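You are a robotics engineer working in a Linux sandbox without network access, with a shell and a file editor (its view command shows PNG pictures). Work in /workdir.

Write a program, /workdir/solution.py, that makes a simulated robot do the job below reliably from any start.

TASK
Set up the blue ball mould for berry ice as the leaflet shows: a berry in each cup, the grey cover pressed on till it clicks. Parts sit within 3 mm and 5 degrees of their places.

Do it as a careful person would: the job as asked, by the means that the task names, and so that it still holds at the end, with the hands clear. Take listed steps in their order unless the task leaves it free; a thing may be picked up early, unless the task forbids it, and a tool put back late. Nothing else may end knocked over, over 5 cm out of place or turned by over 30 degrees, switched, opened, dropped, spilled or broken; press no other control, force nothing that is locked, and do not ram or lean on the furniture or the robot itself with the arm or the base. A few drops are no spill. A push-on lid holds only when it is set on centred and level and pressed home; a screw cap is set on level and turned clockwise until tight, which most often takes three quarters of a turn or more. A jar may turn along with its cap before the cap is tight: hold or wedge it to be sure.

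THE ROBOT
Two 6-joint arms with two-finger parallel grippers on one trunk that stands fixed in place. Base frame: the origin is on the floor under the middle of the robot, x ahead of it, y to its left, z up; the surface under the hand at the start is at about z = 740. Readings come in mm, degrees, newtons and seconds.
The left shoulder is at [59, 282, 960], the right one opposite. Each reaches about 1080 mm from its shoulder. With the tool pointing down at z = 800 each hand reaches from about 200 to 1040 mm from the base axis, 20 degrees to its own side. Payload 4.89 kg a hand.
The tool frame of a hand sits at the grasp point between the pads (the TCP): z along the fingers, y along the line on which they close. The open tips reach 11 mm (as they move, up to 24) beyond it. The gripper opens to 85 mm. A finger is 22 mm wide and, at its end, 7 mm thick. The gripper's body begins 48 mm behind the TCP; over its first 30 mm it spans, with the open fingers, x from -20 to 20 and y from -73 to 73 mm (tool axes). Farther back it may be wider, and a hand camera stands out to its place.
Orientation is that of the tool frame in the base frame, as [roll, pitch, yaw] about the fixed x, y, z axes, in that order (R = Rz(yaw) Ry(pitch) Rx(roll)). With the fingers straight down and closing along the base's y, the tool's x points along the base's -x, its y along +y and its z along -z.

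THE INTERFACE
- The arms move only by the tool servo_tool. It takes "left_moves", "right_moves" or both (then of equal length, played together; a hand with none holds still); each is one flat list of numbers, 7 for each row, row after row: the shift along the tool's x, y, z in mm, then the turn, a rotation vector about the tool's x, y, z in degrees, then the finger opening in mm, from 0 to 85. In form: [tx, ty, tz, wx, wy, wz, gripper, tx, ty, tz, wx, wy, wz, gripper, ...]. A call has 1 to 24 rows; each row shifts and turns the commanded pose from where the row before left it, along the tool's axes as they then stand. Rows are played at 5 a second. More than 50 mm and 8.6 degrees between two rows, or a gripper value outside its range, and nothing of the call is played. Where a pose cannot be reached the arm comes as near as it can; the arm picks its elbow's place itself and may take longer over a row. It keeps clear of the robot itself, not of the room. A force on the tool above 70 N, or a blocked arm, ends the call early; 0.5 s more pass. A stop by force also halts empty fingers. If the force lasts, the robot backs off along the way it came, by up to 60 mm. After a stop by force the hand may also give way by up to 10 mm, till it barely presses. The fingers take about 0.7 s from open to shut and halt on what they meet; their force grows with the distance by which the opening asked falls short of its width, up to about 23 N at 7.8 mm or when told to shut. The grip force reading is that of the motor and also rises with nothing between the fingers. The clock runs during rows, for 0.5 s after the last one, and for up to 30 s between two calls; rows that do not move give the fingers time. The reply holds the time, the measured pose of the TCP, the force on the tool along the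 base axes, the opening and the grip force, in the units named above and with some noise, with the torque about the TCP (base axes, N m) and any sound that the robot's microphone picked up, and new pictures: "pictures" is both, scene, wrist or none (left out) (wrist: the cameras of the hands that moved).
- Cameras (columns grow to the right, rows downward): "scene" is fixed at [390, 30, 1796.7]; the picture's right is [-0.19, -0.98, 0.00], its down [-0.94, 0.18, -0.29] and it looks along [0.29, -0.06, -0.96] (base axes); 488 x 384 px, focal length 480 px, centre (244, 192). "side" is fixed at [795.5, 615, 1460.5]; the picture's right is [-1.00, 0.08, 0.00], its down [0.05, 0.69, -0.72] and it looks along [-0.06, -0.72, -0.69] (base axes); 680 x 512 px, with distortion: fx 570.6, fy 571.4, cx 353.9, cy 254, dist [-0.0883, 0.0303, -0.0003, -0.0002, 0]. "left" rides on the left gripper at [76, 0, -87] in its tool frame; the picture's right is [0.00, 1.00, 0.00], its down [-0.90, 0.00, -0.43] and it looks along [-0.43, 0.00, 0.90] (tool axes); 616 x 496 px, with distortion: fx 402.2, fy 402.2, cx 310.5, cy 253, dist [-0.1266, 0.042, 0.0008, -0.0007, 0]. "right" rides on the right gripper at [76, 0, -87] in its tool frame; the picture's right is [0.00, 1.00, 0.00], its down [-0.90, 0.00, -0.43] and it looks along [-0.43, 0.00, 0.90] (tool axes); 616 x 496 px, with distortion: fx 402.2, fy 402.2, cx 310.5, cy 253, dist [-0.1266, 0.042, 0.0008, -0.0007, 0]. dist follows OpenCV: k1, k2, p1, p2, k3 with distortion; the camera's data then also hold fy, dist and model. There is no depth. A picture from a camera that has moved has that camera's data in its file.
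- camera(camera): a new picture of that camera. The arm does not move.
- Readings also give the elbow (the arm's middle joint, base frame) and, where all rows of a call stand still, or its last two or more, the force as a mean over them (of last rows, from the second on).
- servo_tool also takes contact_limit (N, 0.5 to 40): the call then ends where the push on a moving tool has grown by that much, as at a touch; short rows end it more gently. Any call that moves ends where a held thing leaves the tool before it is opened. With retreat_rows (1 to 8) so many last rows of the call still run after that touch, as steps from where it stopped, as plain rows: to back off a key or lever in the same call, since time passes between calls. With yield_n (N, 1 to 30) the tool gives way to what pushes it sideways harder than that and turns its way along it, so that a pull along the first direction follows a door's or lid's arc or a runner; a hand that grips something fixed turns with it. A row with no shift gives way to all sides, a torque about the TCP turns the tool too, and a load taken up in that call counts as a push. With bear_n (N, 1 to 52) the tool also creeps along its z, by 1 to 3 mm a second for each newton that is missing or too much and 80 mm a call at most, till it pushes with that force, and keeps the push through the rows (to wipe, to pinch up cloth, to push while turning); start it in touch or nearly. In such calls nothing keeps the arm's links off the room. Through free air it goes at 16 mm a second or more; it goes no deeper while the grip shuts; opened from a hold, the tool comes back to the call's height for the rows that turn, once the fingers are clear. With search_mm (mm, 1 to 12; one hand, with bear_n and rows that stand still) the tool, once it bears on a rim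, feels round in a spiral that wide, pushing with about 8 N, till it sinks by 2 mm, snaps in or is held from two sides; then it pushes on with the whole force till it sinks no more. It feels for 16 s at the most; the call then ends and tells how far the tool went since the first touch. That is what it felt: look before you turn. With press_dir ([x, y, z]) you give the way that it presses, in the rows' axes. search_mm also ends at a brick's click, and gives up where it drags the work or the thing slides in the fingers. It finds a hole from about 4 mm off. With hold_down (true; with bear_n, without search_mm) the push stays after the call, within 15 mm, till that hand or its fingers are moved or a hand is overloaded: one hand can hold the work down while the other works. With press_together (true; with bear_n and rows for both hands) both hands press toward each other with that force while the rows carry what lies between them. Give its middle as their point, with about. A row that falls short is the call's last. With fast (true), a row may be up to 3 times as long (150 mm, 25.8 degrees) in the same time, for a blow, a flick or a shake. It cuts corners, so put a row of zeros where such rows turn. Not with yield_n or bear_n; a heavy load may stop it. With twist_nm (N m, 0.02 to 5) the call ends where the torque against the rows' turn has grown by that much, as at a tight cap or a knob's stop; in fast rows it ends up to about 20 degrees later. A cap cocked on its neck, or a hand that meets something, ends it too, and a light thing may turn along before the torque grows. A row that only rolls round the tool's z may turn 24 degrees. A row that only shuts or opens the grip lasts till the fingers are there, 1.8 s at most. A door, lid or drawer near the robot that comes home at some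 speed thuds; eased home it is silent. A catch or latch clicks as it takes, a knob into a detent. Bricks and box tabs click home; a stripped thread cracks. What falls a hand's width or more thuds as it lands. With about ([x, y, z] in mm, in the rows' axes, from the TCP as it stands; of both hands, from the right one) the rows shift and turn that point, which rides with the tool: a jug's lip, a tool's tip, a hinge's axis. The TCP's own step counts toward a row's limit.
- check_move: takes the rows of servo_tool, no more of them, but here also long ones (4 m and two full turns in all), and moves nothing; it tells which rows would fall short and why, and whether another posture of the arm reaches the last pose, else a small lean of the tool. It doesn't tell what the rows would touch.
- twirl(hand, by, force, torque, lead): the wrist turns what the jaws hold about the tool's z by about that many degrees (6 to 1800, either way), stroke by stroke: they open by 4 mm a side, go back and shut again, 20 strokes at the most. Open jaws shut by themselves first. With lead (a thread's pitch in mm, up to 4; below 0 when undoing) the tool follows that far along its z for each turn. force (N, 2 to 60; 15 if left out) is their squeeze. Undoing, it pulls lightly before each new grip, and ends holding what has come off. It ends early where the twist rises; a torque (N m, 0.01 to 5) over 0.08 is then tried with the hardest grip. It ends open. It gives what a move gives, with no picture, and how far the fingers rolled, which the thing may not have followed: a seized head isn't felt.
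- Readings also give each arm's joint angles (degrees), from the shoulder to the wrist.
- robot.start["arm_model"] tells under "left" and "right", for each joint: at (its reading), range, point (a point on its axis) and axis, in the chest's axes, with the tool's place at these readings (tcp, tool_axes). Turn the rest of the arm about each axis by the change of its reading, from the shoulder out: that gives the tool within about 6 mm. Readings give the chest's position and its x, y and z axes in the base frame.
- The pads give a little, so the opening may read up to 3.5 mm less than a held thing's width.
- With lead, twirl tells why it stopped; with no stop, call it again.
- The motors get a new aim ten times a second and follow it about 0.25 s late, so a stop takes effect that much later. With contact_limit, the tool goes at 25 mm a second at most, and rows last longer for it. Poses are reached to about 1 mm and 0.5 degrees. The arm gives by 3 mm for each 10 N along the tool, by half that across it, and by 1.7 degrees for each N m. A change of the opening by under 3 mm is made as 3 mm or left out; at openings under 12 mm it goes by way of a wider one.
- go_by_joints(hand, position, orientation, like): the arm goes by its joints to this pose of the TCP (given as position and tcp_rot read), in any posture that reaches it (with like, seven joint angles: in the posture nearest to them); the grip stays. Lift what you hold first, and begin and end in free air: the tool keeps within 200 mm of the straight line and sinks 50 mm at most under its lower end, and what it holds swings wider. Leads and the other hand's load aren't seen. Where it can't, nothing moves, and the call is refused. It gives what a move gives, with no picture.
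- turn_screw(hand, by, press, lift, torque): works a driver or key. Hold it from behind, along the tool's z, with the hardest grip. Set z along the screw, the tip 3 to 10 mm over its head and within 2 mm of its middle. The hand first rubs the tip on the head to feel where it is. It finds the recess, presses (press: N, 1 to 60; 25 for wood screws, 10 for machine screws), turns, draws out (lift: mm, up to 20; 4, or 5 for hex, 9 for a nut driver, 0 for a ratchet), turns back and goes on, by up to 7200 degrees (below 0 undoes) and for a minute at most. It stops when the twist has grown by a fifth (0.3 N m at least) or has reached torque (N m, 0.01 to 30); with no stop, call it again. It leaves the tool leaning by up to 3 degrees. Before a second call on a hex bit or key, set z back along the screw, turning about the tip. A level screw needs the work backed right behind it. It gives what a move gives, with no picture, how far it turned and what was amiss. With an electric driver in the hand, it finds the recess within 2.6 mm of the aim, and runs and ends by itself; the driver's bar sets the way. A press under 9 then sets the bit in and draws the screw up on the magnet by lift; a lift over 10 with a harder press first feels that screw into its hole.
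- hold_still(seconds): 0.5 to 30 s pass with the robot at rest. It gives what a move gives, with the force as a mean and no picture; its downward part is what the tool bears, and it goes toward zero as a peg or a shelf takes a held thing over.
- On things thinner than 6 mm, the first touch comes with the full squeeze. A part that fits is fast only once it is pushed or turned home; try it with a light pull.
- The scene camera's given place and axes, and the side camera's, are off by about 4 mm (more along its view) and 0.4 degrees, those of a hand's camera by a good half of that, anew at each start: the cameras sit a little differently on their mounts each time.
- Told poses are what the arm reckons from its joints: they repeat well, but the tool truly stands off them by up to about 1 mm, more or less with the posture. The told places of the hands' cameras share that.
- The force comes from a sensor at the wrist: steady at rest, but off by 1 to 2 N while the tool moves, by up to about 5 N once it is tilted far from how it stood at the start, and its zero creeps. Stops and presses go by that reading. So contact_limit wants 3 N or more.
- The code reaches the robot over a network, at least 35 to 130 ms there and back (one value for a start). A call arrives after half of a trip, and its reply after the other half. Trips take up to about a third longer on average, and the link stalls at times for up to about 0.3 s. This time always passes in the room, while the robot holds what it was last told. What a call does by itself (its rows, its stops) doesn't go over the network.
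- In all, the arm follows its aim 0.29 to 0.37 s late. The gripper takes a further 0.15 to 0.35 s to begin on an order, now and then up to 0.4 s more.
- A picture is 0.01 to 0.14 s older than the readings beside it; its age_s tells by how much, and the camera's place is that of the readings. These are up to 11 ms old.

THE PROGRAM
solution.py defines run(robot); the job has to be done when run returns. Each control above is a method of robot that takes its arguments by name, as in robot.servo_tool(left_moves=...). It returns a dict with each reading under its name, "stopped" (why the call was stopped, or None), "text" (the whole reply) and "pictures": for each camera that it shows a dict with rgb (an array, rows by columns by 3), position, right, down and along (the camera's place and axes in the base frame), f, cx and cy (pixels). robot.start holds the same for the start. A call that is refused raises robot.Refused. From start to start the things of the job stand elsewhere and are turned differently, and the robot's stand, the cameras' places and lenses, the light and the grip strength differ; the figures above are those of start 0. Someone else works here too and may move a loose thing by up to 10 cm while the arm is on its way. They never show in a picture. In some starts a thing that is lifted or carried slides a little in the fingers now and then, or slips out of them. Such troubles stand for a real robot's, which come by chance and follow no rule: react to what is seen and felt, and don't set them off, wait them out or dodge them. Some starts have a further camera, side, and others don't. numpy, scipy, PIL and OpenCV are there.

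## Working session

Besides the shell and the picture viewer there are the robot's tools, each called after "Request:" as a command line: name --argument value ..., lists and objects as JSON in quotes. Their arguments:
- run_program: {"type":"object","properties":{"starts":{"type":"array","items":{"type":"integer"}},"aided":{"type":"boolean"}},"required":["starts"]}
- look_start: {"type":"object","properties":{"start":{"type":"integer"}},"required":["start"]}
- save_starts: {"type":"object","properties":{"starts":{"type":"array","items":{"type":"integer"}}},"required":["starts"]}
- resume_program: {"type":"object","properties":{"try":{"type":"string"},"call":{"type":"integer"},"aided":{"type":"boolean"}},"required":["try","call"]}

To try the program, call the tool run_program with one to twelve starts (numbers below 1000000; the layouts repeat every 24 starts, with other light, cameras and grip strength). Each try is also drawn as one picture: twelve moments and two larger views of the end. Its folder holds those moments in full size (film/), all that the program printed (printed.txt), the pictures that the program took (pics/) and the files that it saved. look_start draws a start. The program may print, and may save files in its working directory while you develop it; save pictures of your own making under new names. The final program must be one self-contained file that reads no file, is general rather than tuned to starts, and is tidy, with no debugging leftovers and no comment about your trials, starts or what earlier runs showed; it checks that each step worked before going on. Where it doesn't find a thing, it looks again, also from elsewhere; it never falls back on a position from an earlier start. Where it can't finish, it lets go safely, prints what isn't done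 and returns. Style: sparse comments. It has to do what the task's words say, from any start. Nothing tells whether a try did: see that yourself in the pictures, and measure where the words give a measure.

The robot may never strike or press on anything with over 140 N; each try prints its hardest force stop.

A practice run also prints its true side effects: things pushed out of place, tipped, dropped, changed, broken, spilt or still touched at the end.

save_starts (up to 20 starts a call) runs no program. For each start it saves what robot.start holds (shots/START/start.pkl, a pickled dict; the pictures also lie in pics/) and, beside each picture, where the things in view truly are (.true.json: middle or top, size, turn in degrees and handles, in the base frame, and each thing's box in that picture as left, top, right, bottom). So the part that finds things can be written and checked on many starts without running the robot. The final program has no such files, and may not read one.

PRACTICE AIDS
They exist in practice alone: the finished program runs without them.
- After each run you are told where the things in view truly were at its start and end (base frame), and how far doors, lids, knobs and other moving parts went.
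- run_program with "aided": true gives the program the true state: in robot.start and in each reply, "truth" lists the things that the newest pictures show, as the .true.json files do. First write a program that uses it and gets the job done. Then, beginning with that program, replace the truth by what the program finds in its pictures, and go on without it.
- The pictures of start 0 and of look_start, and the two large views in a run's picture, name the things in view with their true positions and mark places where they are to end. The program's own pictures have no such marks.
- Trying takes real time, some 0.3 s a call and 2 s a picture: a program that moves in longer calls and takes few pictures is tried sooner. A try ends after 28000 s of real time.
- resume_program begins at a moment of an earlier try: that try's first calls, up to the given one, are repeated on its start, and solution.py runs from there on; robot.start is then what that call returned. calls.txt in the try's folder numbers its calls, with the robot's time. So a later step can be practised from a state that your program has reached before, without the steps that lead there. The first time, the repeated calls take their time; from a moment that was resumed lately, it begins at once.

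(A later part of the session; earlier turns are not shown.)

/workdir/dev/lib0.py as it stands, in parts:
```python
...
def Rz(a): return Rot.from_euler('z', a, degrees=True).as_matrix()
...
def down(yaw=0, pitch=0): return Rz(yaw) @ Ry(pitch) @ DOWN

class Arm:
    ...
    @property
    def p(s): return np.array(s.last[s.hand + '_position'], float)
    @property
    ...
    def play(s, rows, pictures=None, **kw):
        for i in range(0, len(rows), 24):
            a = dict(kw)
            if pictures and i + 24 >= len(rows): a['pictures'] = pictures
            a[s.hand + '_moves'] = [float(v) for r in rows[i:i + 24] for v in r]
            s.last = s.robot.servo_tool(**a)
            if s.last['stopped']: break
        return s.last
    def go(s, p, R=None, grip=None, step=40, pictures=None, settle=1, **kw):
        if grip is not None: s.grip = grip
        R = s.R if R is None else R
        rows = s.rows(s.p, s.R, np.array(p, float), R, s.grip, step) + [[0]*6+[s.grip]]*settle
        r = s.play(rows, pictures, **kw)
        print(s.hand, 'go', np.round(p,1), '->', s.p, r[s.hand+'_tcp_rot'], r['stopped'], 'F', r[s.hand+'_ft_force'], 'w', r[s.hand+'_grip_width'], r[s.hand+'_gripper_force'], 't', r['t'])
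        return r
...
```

View /workdir/v/a.png

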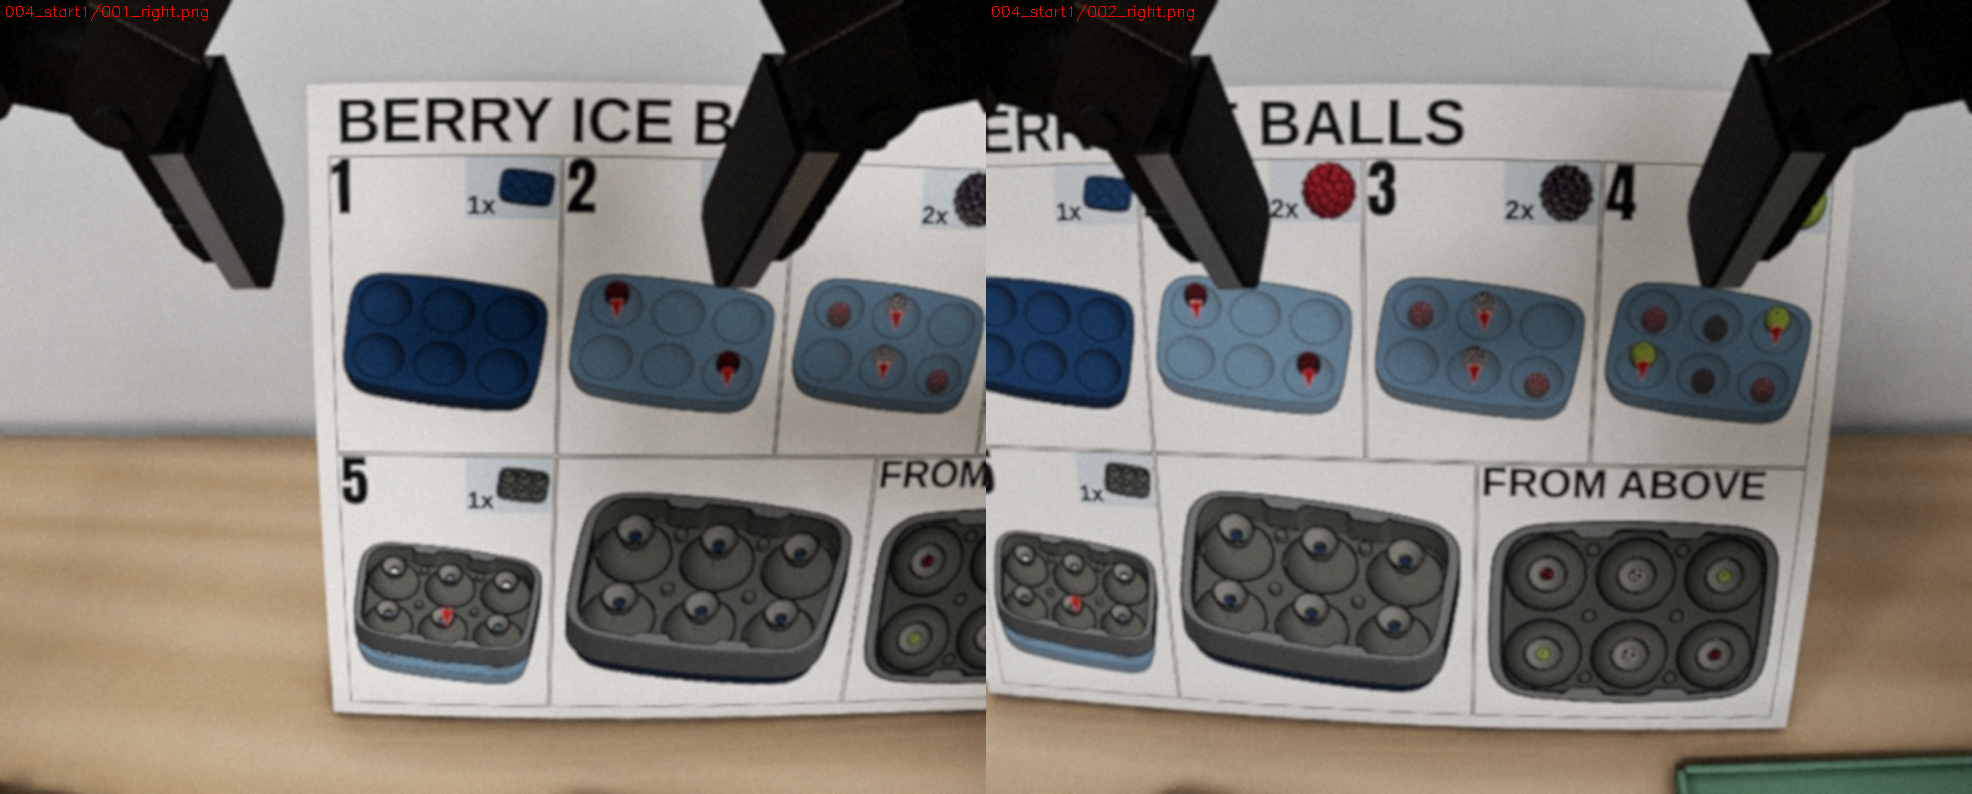

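View /workdir/v/b.png

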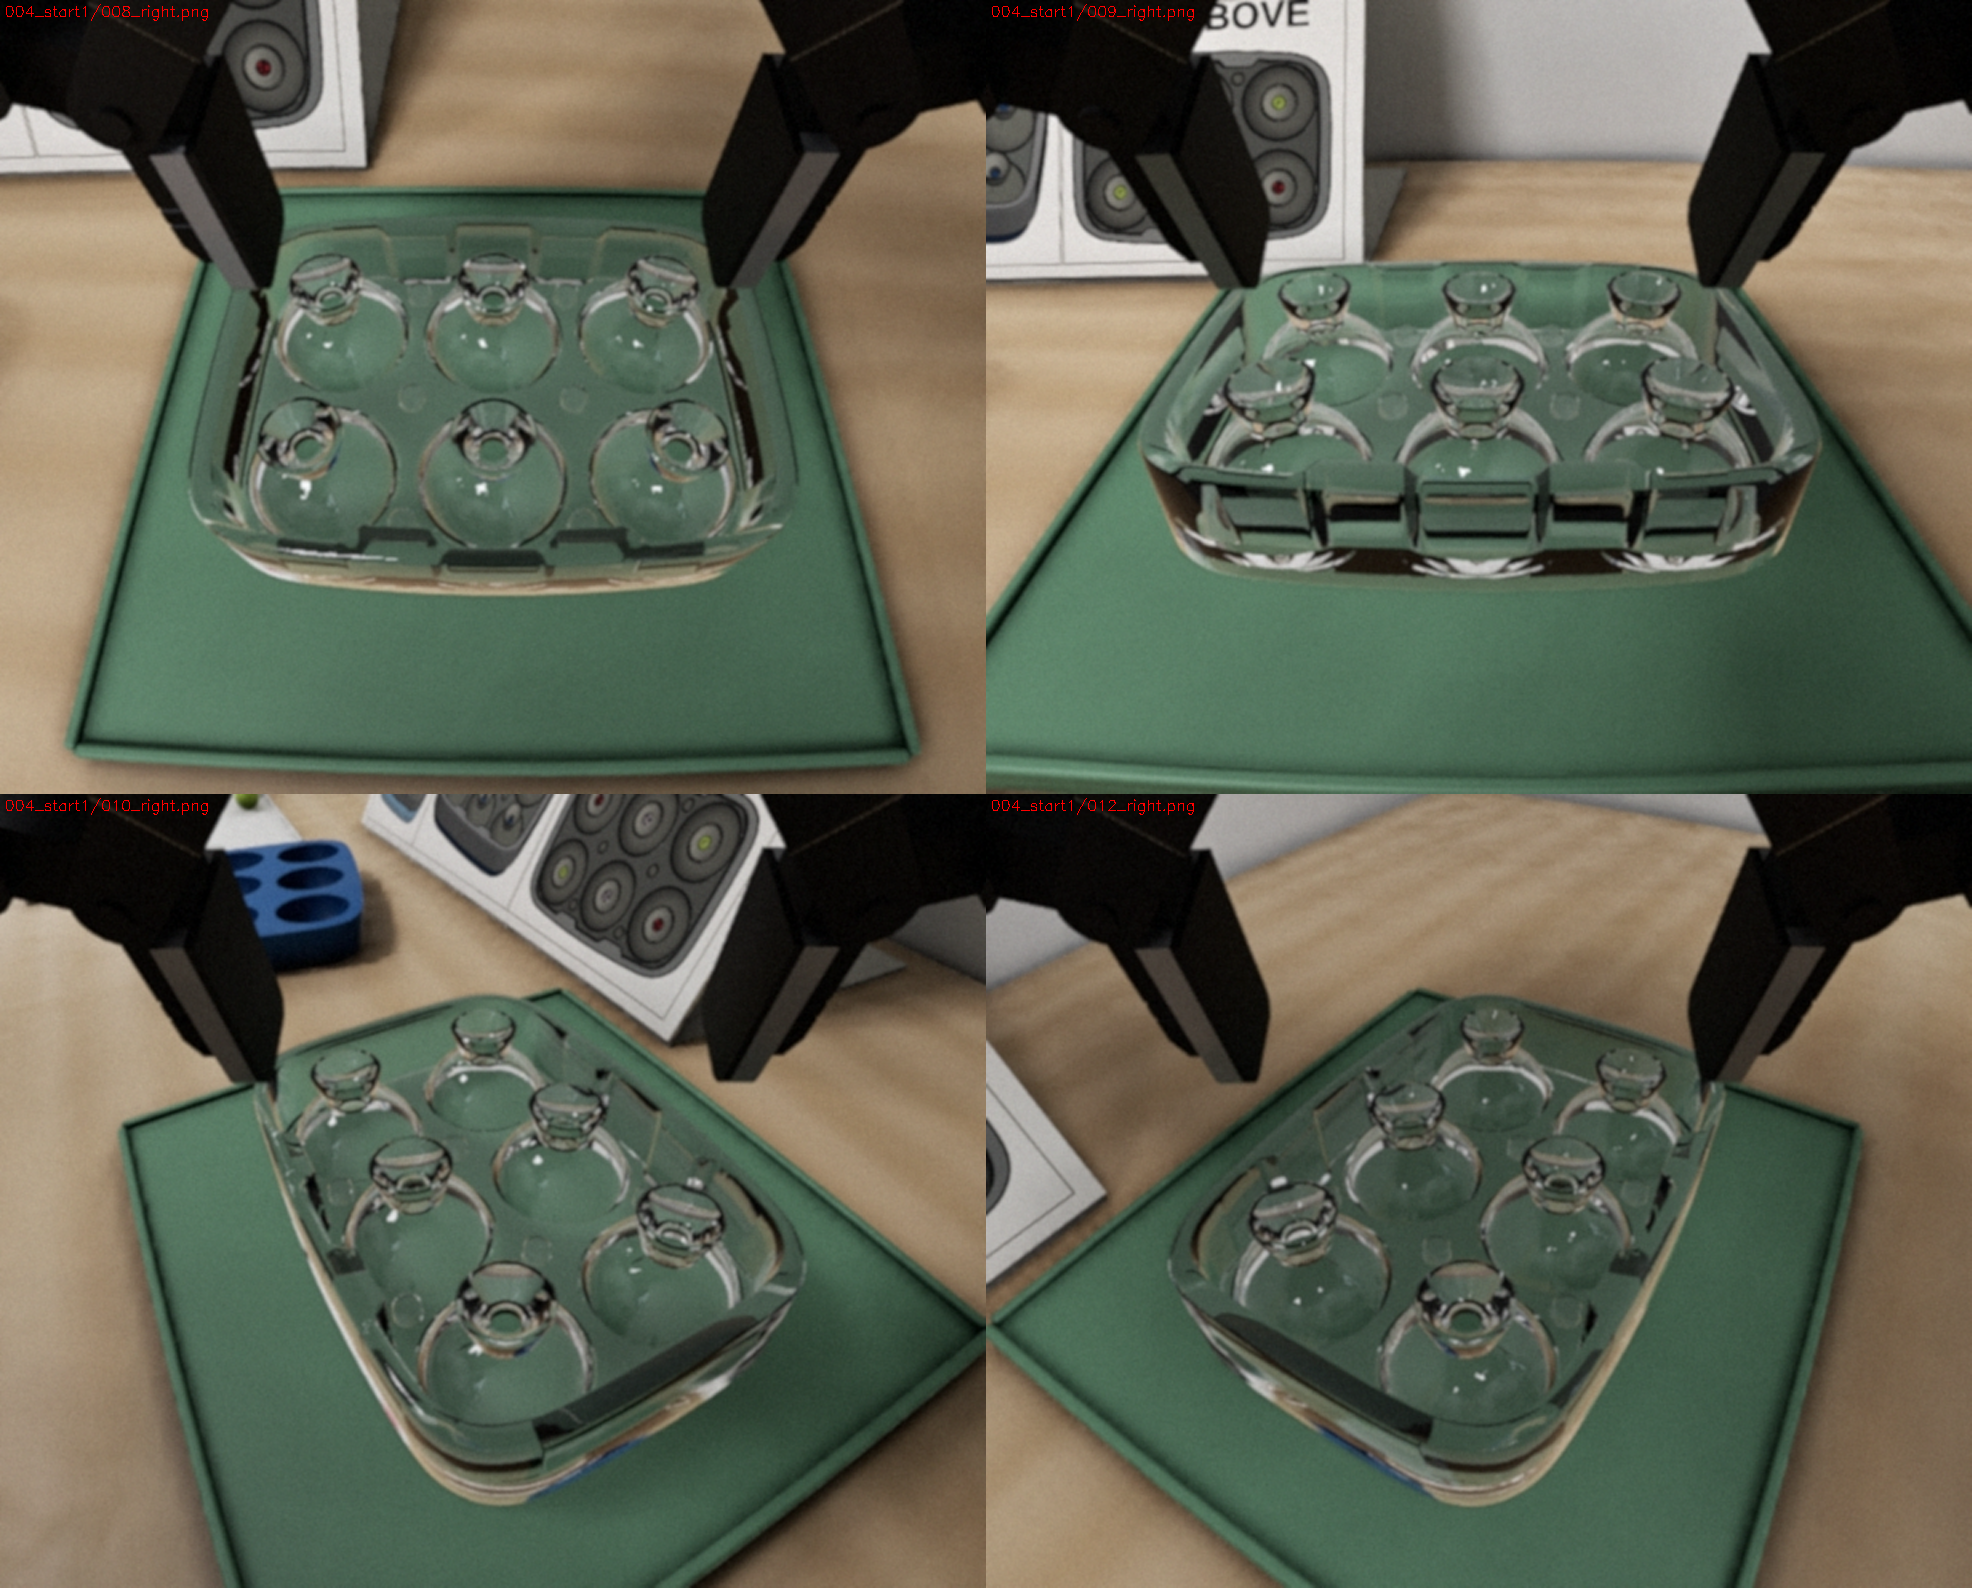

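```bash
cd /workdir; cat > dev/cam.py <<'E'
import numpy as np, cv2, json
def load(path):
    d=json.load(open(path.replace('.png','.json')))
    d={k:(np.array(v) if isinstance(v,list) else v) for k,v in d.items()}
    d['rgb']=cv2.imread(path)[:,:,::-1].copy()
    return d
def axes(p):
    M=np.array([p['right'],p['down'],p['along']],float); u,_,v=np.linalg.svd(M); return u@v
def project(p,P):
    q=(np.asarray(P,float)-p['position'])@axes(p).T
    x,y=q[...,0]/q[...,2],q[...,1]/q[...,2]
    k1,k2,p1,p2,k3=p.get('dist',np.zeros(5))
    r=x*x+y*y; g=1+r*(k1+r*(k2+r*k3))
    return np.stack([p['f']*(x*g+2*p1*x*y+p2*(r+2*x*x))+p['cx'],p.get('fy',p['f'])*(y*g+p1*(r+2*y*y)+2*p2*x*y)+p['cy']],-1)
def plan(p,c,z,yaw=0,size=(220,170),res=0.25):
    w,h=int(size[0]/res),int(size[1]/res)
    u,v=np.meshgrid((np.arange(w)-w/2)*res,-(np.arange(h)-h/2)*res)
    a=np.radians(yaw)
    P=np.stack([c[0]+u*np.cos(a)-v*np.sin(a),c[1]+u*np.sin(a)+v*np.cos(a),np.full_like(u,z)],-1)
    m=project(p,P).astype(np.float32)
    return cv2.remap(p['rgb'],m[...,0],m[...,1],cv2.INTER_CUBIC)
def grid(im,res=0.25,step=10):
    im=im.copy(); h,w=im.shape[:2]; o=im.copy()
    for k in range(-20,21):
        cv2.line(o,(int(w/2+k*step/res),0),(int(w/2+k*step/res),h),(255,255,0) if k else (255,0,0),1)
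        cv2.line(o,(0,int(h/2+k*step/res)),(w,int(h/2+k*step/res)),(255,255,0) if k else (255,0,0),1)
    return cv2.addWeighted(im,0.7,o,0.3,0)
def save(path,ims,cols):
    ims=list(ims)
    while len(ims)%cols: ims.append(np.zeros_like(ims[0]))
    cv2.imwrite(path,np.vstack([np.hstack(ims[i:i+cols]) for i in range(0,len(ims),cols)])[:,:,::-1])
E
cat > dev/t1.py <<'E'
from cam import *
P='runs/004_start1/pics/'
ims=[grid(plan(load(P+'017_right.png'),(852,-236),765,-107)),grid(plan(load(P+'015_right.png'),(852,-236),765,-107)),
 grid(plan(load(P+'008_right.png'),(839,-545),787,-91)),grid(plan(load(P+'005_right.png'),(839,-545),787,-91))]
save('v/a.png',ims,2)
E
python3 dev/t1.py
```

```text
(no output)
```

View /workdir/v/a.png

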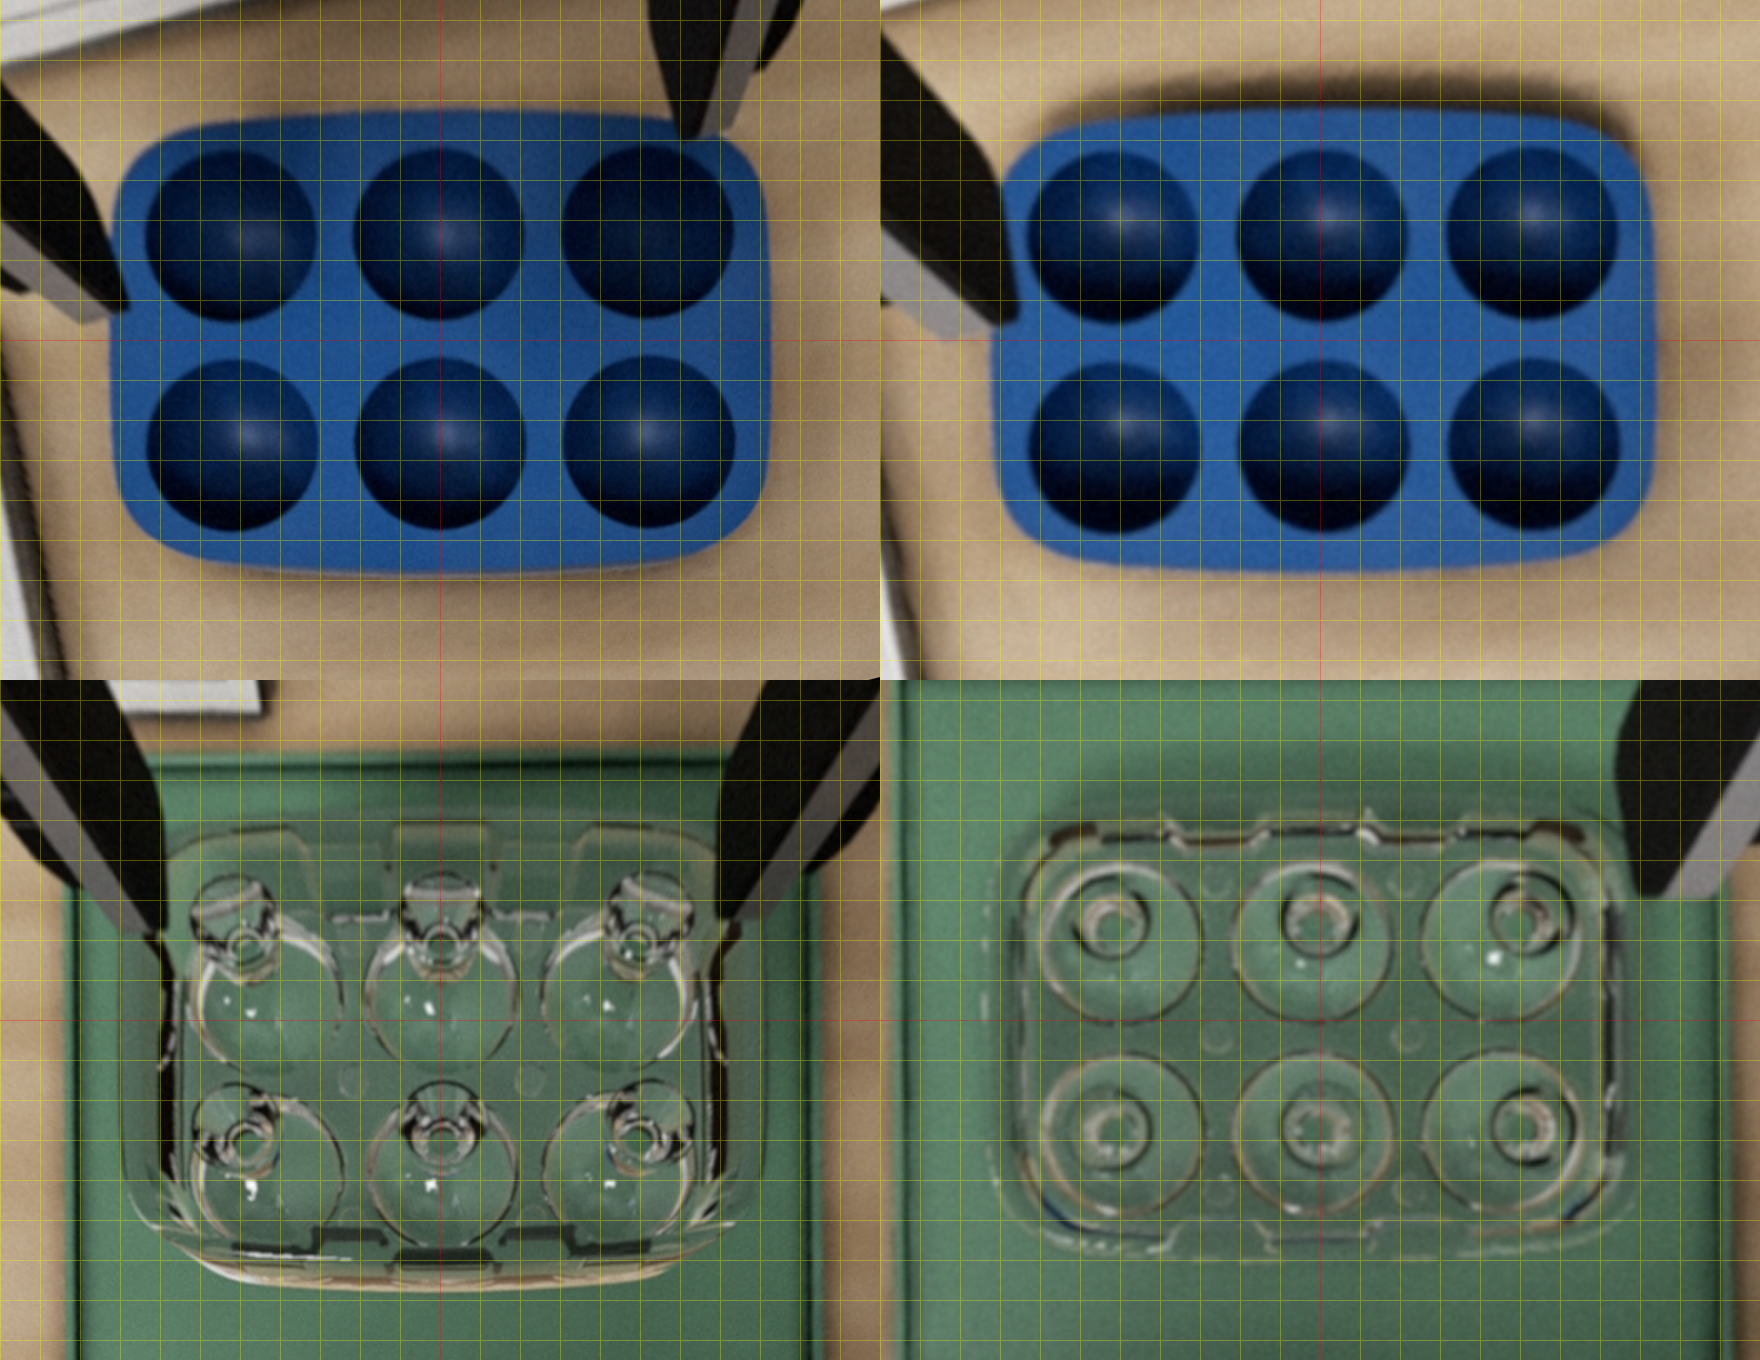

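```bash
cd /workdir; cat dev/lib0.py > solution.py; cat >> solution.py <<'E'
def run(robot):
    T = {t['name']: t for t in robot.start['truth']}
    a = Arm(robot, 'right')
    m = T['blue ball mould']; c = T['grey dome cover']
    C = np.array(c['centre']); u = Rz(c['yaw'])
    a.go([800, -500, 900], down(), grip=0)
    for d in ([0,0,0],[0,0,0],[1,0,0],[1,0,0],[1,0,0],[-1,0,0],[-1,0,0],[-1,0,0],[0,0,1],[0,0,-1],[0,0,0]):
        r = a.play([[*d,0,0,0,0]])
        print(d, a.p, r['right_tcp_rot'], r['t'])
    def probe(x, y, yaw, z0=835):
        p = C + u @ [x, y, 0]
        a.go([p[0], p[1], z0], down(yaw))
        r = a.play([[0,0,5,0,0,0,a.grip]]*14, contact_limit=4)
        print('PROBE', x, y, a.p, r['stopped'], r['right_ft_force'], r['t'])
        a.go([p[0], p[1], z0], down(yaw))
    y0 = c['yaw'] + 90
    probe(-10, -85, y0)
    probe(0, 0, y0 + 90)
    probe(26, 0, y0)
    probe(0, 26, y0)
    probe(0, 57, y0 + 90)
    probe(82, 0, y0)
    a.go([C[0], C[1], 850], down(y0+90), grip=85, pictures='wrist', settle=4)
    r = a.play([[0,0,5,0,0,0,a.grip]]*14, contact_limit=4, pictures='wrist')
    print('OPEN', a.p, r['stopped'], r['right_ft_force'])
    print(r['text'])
E
```

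```text
(no output)
```

Request:
run_program --starts '[1]' --aided true

```text
start 1: the program ran to its end; ended at 61 s after 32 calls; force stops 0; side effects: berry cover is still touched; picture: runs/005_start1/film.png
truly, at the start (base frame, mm): blue ball mould middle [852.0, -236.0, 753.0], turned -107.0 degrees; frozen raspberry middle [742.0, -66.0, 759.0], turned -76.0 degrees; frozen raspberry middle [915.0, 84.0, 759.0], turned -47.0 degrees; frozen blackberry middle [818.0, 116.0, 758.0], turned -71.0 degrees; frozen blackberry middle [733.0, 74.0, 758.0], turned -120.0 degrees; frozen gooseberry middle [902.0, 32.0, 760.0], turned 34.0 degrees; frozen gooseberry middle [780.0, 47.0, 760.0], turned -99.0 degrees; grey dome cover middle [839.0, -545.0, 767.0], turned -91.0 degrees; white berry board middle [815.0, 18.0, 745.0], turned -95.0 degrees
truly, at the end (base frame, mm): blue ball mould middle [852.0, -236.0, 753.0], turned -107.0 degrees; frozen raspberry middle [742.0, -66.0, 759.0], turned -76.0 degrees; frozen raspberry middle [915.0, 84.0, 759.0], turned -47.0 degrees; frozen blackberry middle [818.0, 116.0, 758.0], turned -71.0 degrees; frozen blackberry middle [733.0, 74.0, 758.0], turned -120.0 degrees; frozen gooseberry middle [902.0, 32.0, 760.0], turned 34.0 degrees; frozen gooseberry middle [780.0, 47.0, 760.0], turned -99.0 degrees; grey dome cover middle [838.0, -545.0, 767.0], turned -91.0 degrees; green cover board middle [839.0, -545.0, 745.0], turned -91.0 degrees; berry ice leaflet middle [1070.0, -281.0, 873.0], turned -91.0 degrees; white berry board middle [815.0, 18.0, 745.0], turned -95.0 degrees
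.1 -544.6  809.3] stopped in row 8 (right hand): the force on the tool changed by as much as was asked; the commanded pose now lies on the row's line, as far along as the tool got [-0.1, 0.2, -0.4] 37.7
right go [ 865.  -545.5  835. ] -> [ 865.3 -545.6  836. ] [179.7, -0.1, 179.1] None F [-0.1, 0.0, -0.6] w 0.0 16.6 t 38.8
right go [ 896. -546.  835.] -> [ 895.6 -546.3  834.5] [180.0, -0.2, -91.3] None F [-0.1, -0.2, -0.2] w 0.0 16.5 t 42.2
PROBE 0 57 [ 895.8 -546.2  804.4] stopped in row 9 (right hand): the force on the tool changed by as much as was asked; the commanded pose now lies on the row's line, as far along as the tool got [-0.2, -0.1, 0.6] 44.6
right go [ 896. -546.  835.] -> [ 895.7 -546.3  833.6] [-179.9, -0.1, -90.9] None F [-0.3, 0.3, -0.8] w 0.0 17.0 t 45.7
right go [ 837.6 -627.   835. ] -> [ 838.2 -627.4  834.7] [-179.9, 0.2, 179.2] None F [0.2, 0.1, -0.4] w 0.0 17.1 t 49.0
PROBE 82 0 [ 837.9 -626.9  801.3] stopped in row 11 (right hand): the force on the tool changed by as much as was asked; the commanded pose now lies on the row's line, as far along as the tool got [-1.4, 1.2, 4.8] 51.8
right go [ 837.6 -627.   835. ] -> [ 837.2 -627.2  832.5] [179.8, -0.2, 178.9] None F [-0.4, -0.1, -0.7] w 0.0 17.0 t 52.9
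right go [ 839. -545.  850.] -> [ 839.6 -545.2  850.3] [180.0, 0.0, -91.1] None F [0.1, -0.3, -0.3] w 85.0 0.0 t 56.8
OPEN [ 839.1 -545.4  781.8] stopped in row 14 (right hand): the force on the tool changed by as much as was asked; the commanded pose now lies on the row's line, as far along as the tool got [-1.3, 0.2, 2.2]
t: 60.9
left_position: [599.8, 154.2, 1053.6]
left_tcp_rot: [180.0, 0.0, -180.0]
left_ft_force: [0.6, 0.2, 0.5]
left_ft_torque: [-0.01, 0.06, 0.0]
left_grip_width: 85.0
left_gripper_force: 0.0
left_joint angles: [13.4, 14.0, 0.0, 87.3, 101.2, 90.0, 13.4]
left_elbow: [158.0, 390.0, 1372.1]
right_position: [839.1, -545.4, 781.8]
right_tcp_rot: [-179.9, 0.1, -91.1]
right_ft_force: [-1.3, 0.2, 2.2]
right_ft_torque: [0.01, -0.02, 0.03]
right_grip_width: 86.1
right_gripper_force: 0.3
right_joint angles: [-19.0, 52.5, 0.0, 67.3, 119.9, 89.9, -107.8]
right_elbow: [381.0, -523.1, 1219.1]
right joints allow a turn about the tool's z of: [280.0, -60.0]
chest position: [-0.1, -0.2, 960.0]
chest axes: [[1.0, 0.0, 0.0001], [0.0, 1.0, -0.0001], [-0.0001, 0.0001, 1.0]]
stopped in row 14 (right hand): the force on the tool changed by as much as was asked; the commanded pose now lies on the row's line, as far along as the tool got
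```

```bash
cd /workdir; cat $(ls -d runs/* | tail -1)/printed.txt | grep -v "^right go"
```

```text
[0, 0, 0] [ 799.8 -500.6  900.1] [179.9, -0.2, -179.9] 3.7
[0, 0, 0] [ 799.8 -500.6  900.1] [179.9, -0.2, -179.9] 4.6
[1, 0, 0] [ 799.  -500.5  900.4] [179.9, -0.2, -179.9] 5.5
[1, 0, 0] [ 797.8 -500.8  900.4] [179.9, -0.2, -179.9] 6.5
[1, 0, 0] [ 796.9 -500.6  900.5] [-180.0, -0.2, -179.9] 7.4
[-1, 0, 0] [ 797.9 -500.6  900.5] [179.9, -0.2, -179.9] 8.3
[-1, 0, 0] [ 798.9 -500.5  900.4] [179.9, -0.2, -179.9] 9.2
[-1, 0, 0] [ 799.6 -500.7  900.3] [179.9, -0.2, -179.9] 10.2
[0, 0, 1] [ 799.8 -500.7  899.2] [179.9, -0.2, -179.9] 11.1
[0, 0, -1] [ 799.9 -500.8  900.2] [179.9, -0.2, -179.9] 12.0
[0, 0, 0] [ 799.9 -500.7  900.2] [179.9, -0.2, -179.9] 13.0
PROBE -10 -85 [ 754.7 -533.7  771.8] stopped in row 14 (right hand): the force on the tool changed by as much as was asked; the commanded pose now lies on the row's line, as far along as the tool got [-0.1, 0.3, 0.8] 18.1
PROBE 0 0 [ 839.7 -544.4  790.3] stopped in row 11 (right hand): the force on the tool changed by as much as was asked; the commanded pose now lies on the row's line, as far along as the tool got [-0.7, 0.2, 0.2] 25.5
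PROBE 26 0 [ 838.1 -571.   785.9] stopped in row 12 (right hand): the force on the tool changed by as much as was asked; the commanded pose now lies on the row's line, as far along as the tool got [-1.3, 1.2, 3.8] 33.2
PROBE 0 26 [ 865.1 -544.6  809.3] stopped in row 8 (right hand): the force on the tool changed by as much as was asked; the commanded pose now lies on the row's line, as far along as the tool got [-0.1, 0.2, -0.4] 37.7
PROBE 0 57 [ 895.8 -546.2  804.4] stopped in row 9 (right hand): the force on the tool changed by as much as was asked; the commanded pose now lies on the row's line, as far along as the tool got [-0.2, -0.1, 0.6] 44.6
PROBE 82 0 [ 837.9 -626.9  801.3] stopped in row 11 (right hand): the force on the tool changed by as much as was asked; the commanded pose now lies on the row's line, as far along as the tool got [-1.4, 1.2, 4.8] 51.8
OPEN [ 839.1 -545.4  781.8] stopped in row 14 (right hand): the force on the tool changed by as much as was asked; the commanded pose now lies on the row's line, as far along as the tool got [-1.3, 0.2, 2.2]
t: 60.9
left_position: [599.8, 154.2, 1053.6]
left_tcp_rot: [180.0, 0.0, -180.0]
left_ft_force: [0.6, 0.2, 0.5]
left_ft_torque: [-0.01, 0.06, 0.0]
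left_grip_width: 85.0
left_gripper_force: 0.0
left_joint angles: [13.4, 14.0, 0.0, 87.3, 101.2, 90.0, 13.4]
left_elbow: [158.0, 390.0, 1372.1]
right_position: [839.1, -545.4, 781.8]
right_tcp_rot: [-179.9, 0.1, -91.1]
right_ft_force: [-1.3, 0.2, 2.2]
right_ft_torque: [0.01, -0.02, 0.03]
right_grip_width: 86.1
right_gripper_force: 0.3
right_joint angles: [-19.0, 52.5, 0.0, 67.3, 119.9, 89.9, -107.8]
right_elbow: [381.0, -523.1, 1219.1]
right joints allow a turn about the tool's z of: [280.0, -60.0]
chest position: [-0.1, -0.2, 960.0]
chest axes: [[1.0, 0.0, 0.0001], [0.0, 1.0, -0.0001], [-0.0001, 0.0001, 1.0]]
stopped in row 14 (right hand): the force on the tool changed by as much as was asked; the commanded pose now lies on the row's line, as far along as the tool got
```

```bash
cd /workdir; cat dev/lib0.py > solution.py; cat >> solution.py <<'E'
def tr(r, key):
    for t in r.get('truth', []):
        if key in t['name']: print('    T', t['name'], t['centre'], t['yaw'], t['tilt'], t['foot_top_z'])
def run(robot):
    T = {t['name']: t for t in robot.start['truth']}
    a = Arm(robot, 'right')
    m = T['blue ball mould']; c = T['grey dome cover']
    C = np.array(c['centre']); M = np.array(m['centre']); um = Rz(m['yaw'])
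    bs = [t for t in robot.start['truth'] if 'frozen' in t['name'] and t['centre'][0] < 800]
    for b, cup in zip(bs, [(-52, -26), (0, -26), (52, -26)]):
        B = np.array(b['centre'])
        a.go([B[0], B[1], 850], down(0), grip=40, pictures='wrist')
        a.go([B[0], B[1], B[2] + 19], down(0), step=20)
        a.go([B[0], B[1], B[2] + 19], down(0), pictures='wrist')
        r = a.go(a.p, grip=0, settle=4, pictures='wrist')
        r = a.go([B[0], B[1], 850], down(0))
        P = M + um @ [*cup, 0]
        a.go([P[0], P[1], 830], down(0), pictures='wrist')
        r = a.go([P[0], P[1], 800], down(0))
        r = a.go([P[0], P[1], 800], down(0))
        r = a.play([[0,0,3,0,0,0,a.grip]]*12, contact_limit=3, pictures='wrist')
        print('CUP', P, a.p, r['stopped'], r['right_ft_force'], r['t']); tr(r, b['name'])
        a.go(a.p + [0,0,4])
        r = a.go(a.p, grip=28, settle=4, pictures='wrist'); tr(r, b['name'])
        r = a.go([P[0], P[1], 850], down(0), pictures='wrist'); tr(r, b['name'])
    y0 = c['yaw'] + 180
    a.go([C[0], C[1], 850], down(y0), grip=85, pictures='wrist', settle=4)
    a.go([C[0], C[1], 793], down(y0))
    a.go([C[0], C[1], 793], down(y0), pictures='wrist')
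    r = a.go(a.p, grip=0, settle=4, pictures='wrist'); tr(r, 'dome')
    r = a.go([C[0], C[1], 850], down(y0), step=15, settle=4, pictures='wrist'); tr(r, 'dome')
    print(r['text'])
    y1 = m['yaw'] + 180
    r = a.go([M[0], M[1], 850], down(y1), step=25, settle=4, pictures='both'); tr(r, 'dome')
    r = a.go([M[0], M[1], 822], down(y1), step=15)
    r = a.go([M[0], M[1], 822], down(y1), step=15, pictures='wrist'); tr(r, 'dome')
    r = a.play([[0,0,2,0,0,0,a.grip]]*12, contact_limit=3, pictures='wrist')
    print(r['text']); tr(r, 'dome')
    for i in range(10):
        r = a.play([[0,0,1.5,0,0,0,a.grip]], pictures='wrist')
        print(a.p, r['right_ft_force'], r['right_grip_width'], r['stopped'], [l for l in r['text'].split('\n') if not l.startswith(('left', 'right', 'chest', 't:'))]); tr(r, 'dome')
        if r['right_ft_force'][2] > 40: break
    r = a.go(a.p + [0,0,0], grip=85, settle=4)
    r = a.go([M[0], M[1], 880], pictures='both'); tr(r, '')
E
```

```text
(no output)
```

Request:
run_program --starts '[1]' --aided true

```text
start 1: the program ran to its end; ended at 97 s after 57 calls; force stops 0; side effects: none; picture: runs/006_start1/film.png
truly, at the start (base frame, mm): blue ball mould middle [852.0, -236.0, 753.0], turned -107.0 degrees; frozen raspberry middle [742.0, -66.0, 759.0], turned -76.0 degrees; frozen raspberry middle [915.0, 84.0, 759.0], turned -47.0 degrees; frozen blackberry middle [818.0, 116.0, 758.0], turned -71.0 degrees; frozen blackberry middle [733.0, 74.0, 758.0], turned -120.0 degrees; frozen gooseberry middle [902.0, 32.0, 760.0], turned 34.0 degrees; frozen gooseberry middle [780.0, 47.0, 760.0], turned -99.0 degrees; grey dome cover middle [839.0, -545.0, 767.0], turned -91.0 degrees; white berry board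 middle [815.0, 18.0, 745.0], turned -95.0 degrees
truly, at the end (base frame, mm): blue ball mould middle [852.0, -236.0, 753.0], turned -107.0 degrees; frozen raspberry middle [841.0, -177.0, 755.0], turned -70.0 degrees; frozen raspberry middle [915.0, 84.0, 759.0], turned -47.0 degrees; frozen blackberry middle [818.0, 116.0, 758.0], turned -71.0 degrees; frozen blackberry middle [827.0, -229.0, 754.0], turned -125.0 degrees; frozen gooseberry middle [902.0, 32.0, 760.0], turned 34.0 degrees; frozen gooseberry middle [811.0, -277.0, 756.0], turned -104.0 degrees; grey dome cover middle [852.0, -236.0, 782.0], turned -107.0 degrees; berry ice leaflet middle [1070.0, -281.0, 873.0], turned -91.0 degrees; white berry board middle [815.0, 18.0, 745.0], turned -95.0 degrees; green cover board middle [839.0, -545.0, 745.0], turned -91.0 degrees
.0, 0.0], [0.0001, 0.0, 1.0]]
stopped in row 9 (right hand): the force on the tool changed by as much as was asked; the commanded pose now lies on the row's line, as far along as the tool got
    T grey dome cover [852.0, -236.0, 785.0] -107.0 1 [765.0, 806.0]
[ 851.8 -235.9  807.8] [0.1, 0.1, -1.4] 74.9 None []
    T grey dome cover [852.0, -236.0, 784.0] -107.0 1 [764.0, 804.0]
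[ 851.9 -235.9  806.5] [0.1, -0.2, -1.3] 74.9 None []
    T grey dome cover [852.0, -236.0, 783.0] -107.0 1 [762.0, 803.0]
[ 852.  -236.   805.8] [0.0, -0.2, 0.6] 74.9 None []
    T grey dome cover [852.0, -236.0, 782.0] -107.0 0 [762.0, 802.0]
[ 852.  -236.   805.5] [-1.1, -0.4, 3.6] 74.9 None []
    T grey dome cover [852.0, -236.0, 782.0] -107.0 0 [762.0, 801.0]
[ 852.  -236.   805.4] [-1.6, -0.2, 5.8] 74.9 None []
    T grey dome cover [852.0, -236.0, 782.0] -107.0 0 [762.0, 801.0]
[ 852.4 -235.8  805.2] [-2.6, -0.5, 8.9] 74.9 None []
    T grey dome cover [852.0, -236.0, 782.0] -107.0 0 [762.0, 801.0]
[ 852.3 -235.8  805.2] [-0.1, -0.4, 10.8] 74.9 None []
    T grey dome cover [852.0, -236.0, 782.0] -107.0 0 [762.0, 801.0]
[ 852.2 -235.6  804.5] [-3.4, -0.7, 13.3] 74.9 None []
    T grey dome cover [852.0, -236.0, 781.0] -107.0 0 [762.0, 801.0]
[ 852.2 -235.5  804.3] [-1.0, -0.8, 14.1] 74.9 None []
    T grey dome cover [852.0, -236.0, 781.0] -107.0 0 [762.0, 801.0]
[ 852.2 -235.4  804. ] [-1.5, -1.0, 17.0] 74.9 None []
    T grey dome cover [852.0, -236.0, 781.0] -107.0 0 [762.0, 801.0]
right go [ 852.2 -235.4  804. ] -> [ 852.1 -235.4  804.3] [-179.9, 0.0, -107.2] None F [0.0, -0.1, -0.4] w 85.0 0.0 t 95.8
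right go [ 852. -236.  880.] -> [ 851.7 -236.5  869.5] [-179.9, 0.0, -107.2] None F [0.4, -0.5, -0.9] w 85.0 0.1 t 97.2
    T blue ball mould [852.0, -236.0, 753.0] -107.0 0 [740.0, 765.0]
    T frozen raspberry [841.0, -177.0, 755.0] -70.0 0 [744.0, 766.0]
    T frozen raspberry [915.0, 84.0, 759.0] -47.0 0 [748.0, 770.0]
    T frozen blackberry [818.0, 116.0, 758.0] -71.0 99 [746.0, 769.0]
    T frozen blackberry [827.0, -229.0, 754.0] -125.0 82 [738.0, 769.0]
    T frozen gooseberry [902.0, 32.0, 760.0] 34.0 0 [748.0, 772.0]
    T frozen gooseberry [811.0, -277.0, 756.0] -104.0 0 [744.0, 768.0]
    T grey dome cover [852.0, -236.0, 782.0] -107.0 0 [762.0, 801.0]
    T berry ice leaflet [1070.0, -281.0, 873.0] -91.0 0 [740.0, 1005.0]
    T white berry board [815.0, 18.0, 745.0] -95.0 0 [740.0, 751.0]
    T green cover board [839.0, -545.0, 745.0] -91.0 0 [740.0, 751.0]
```

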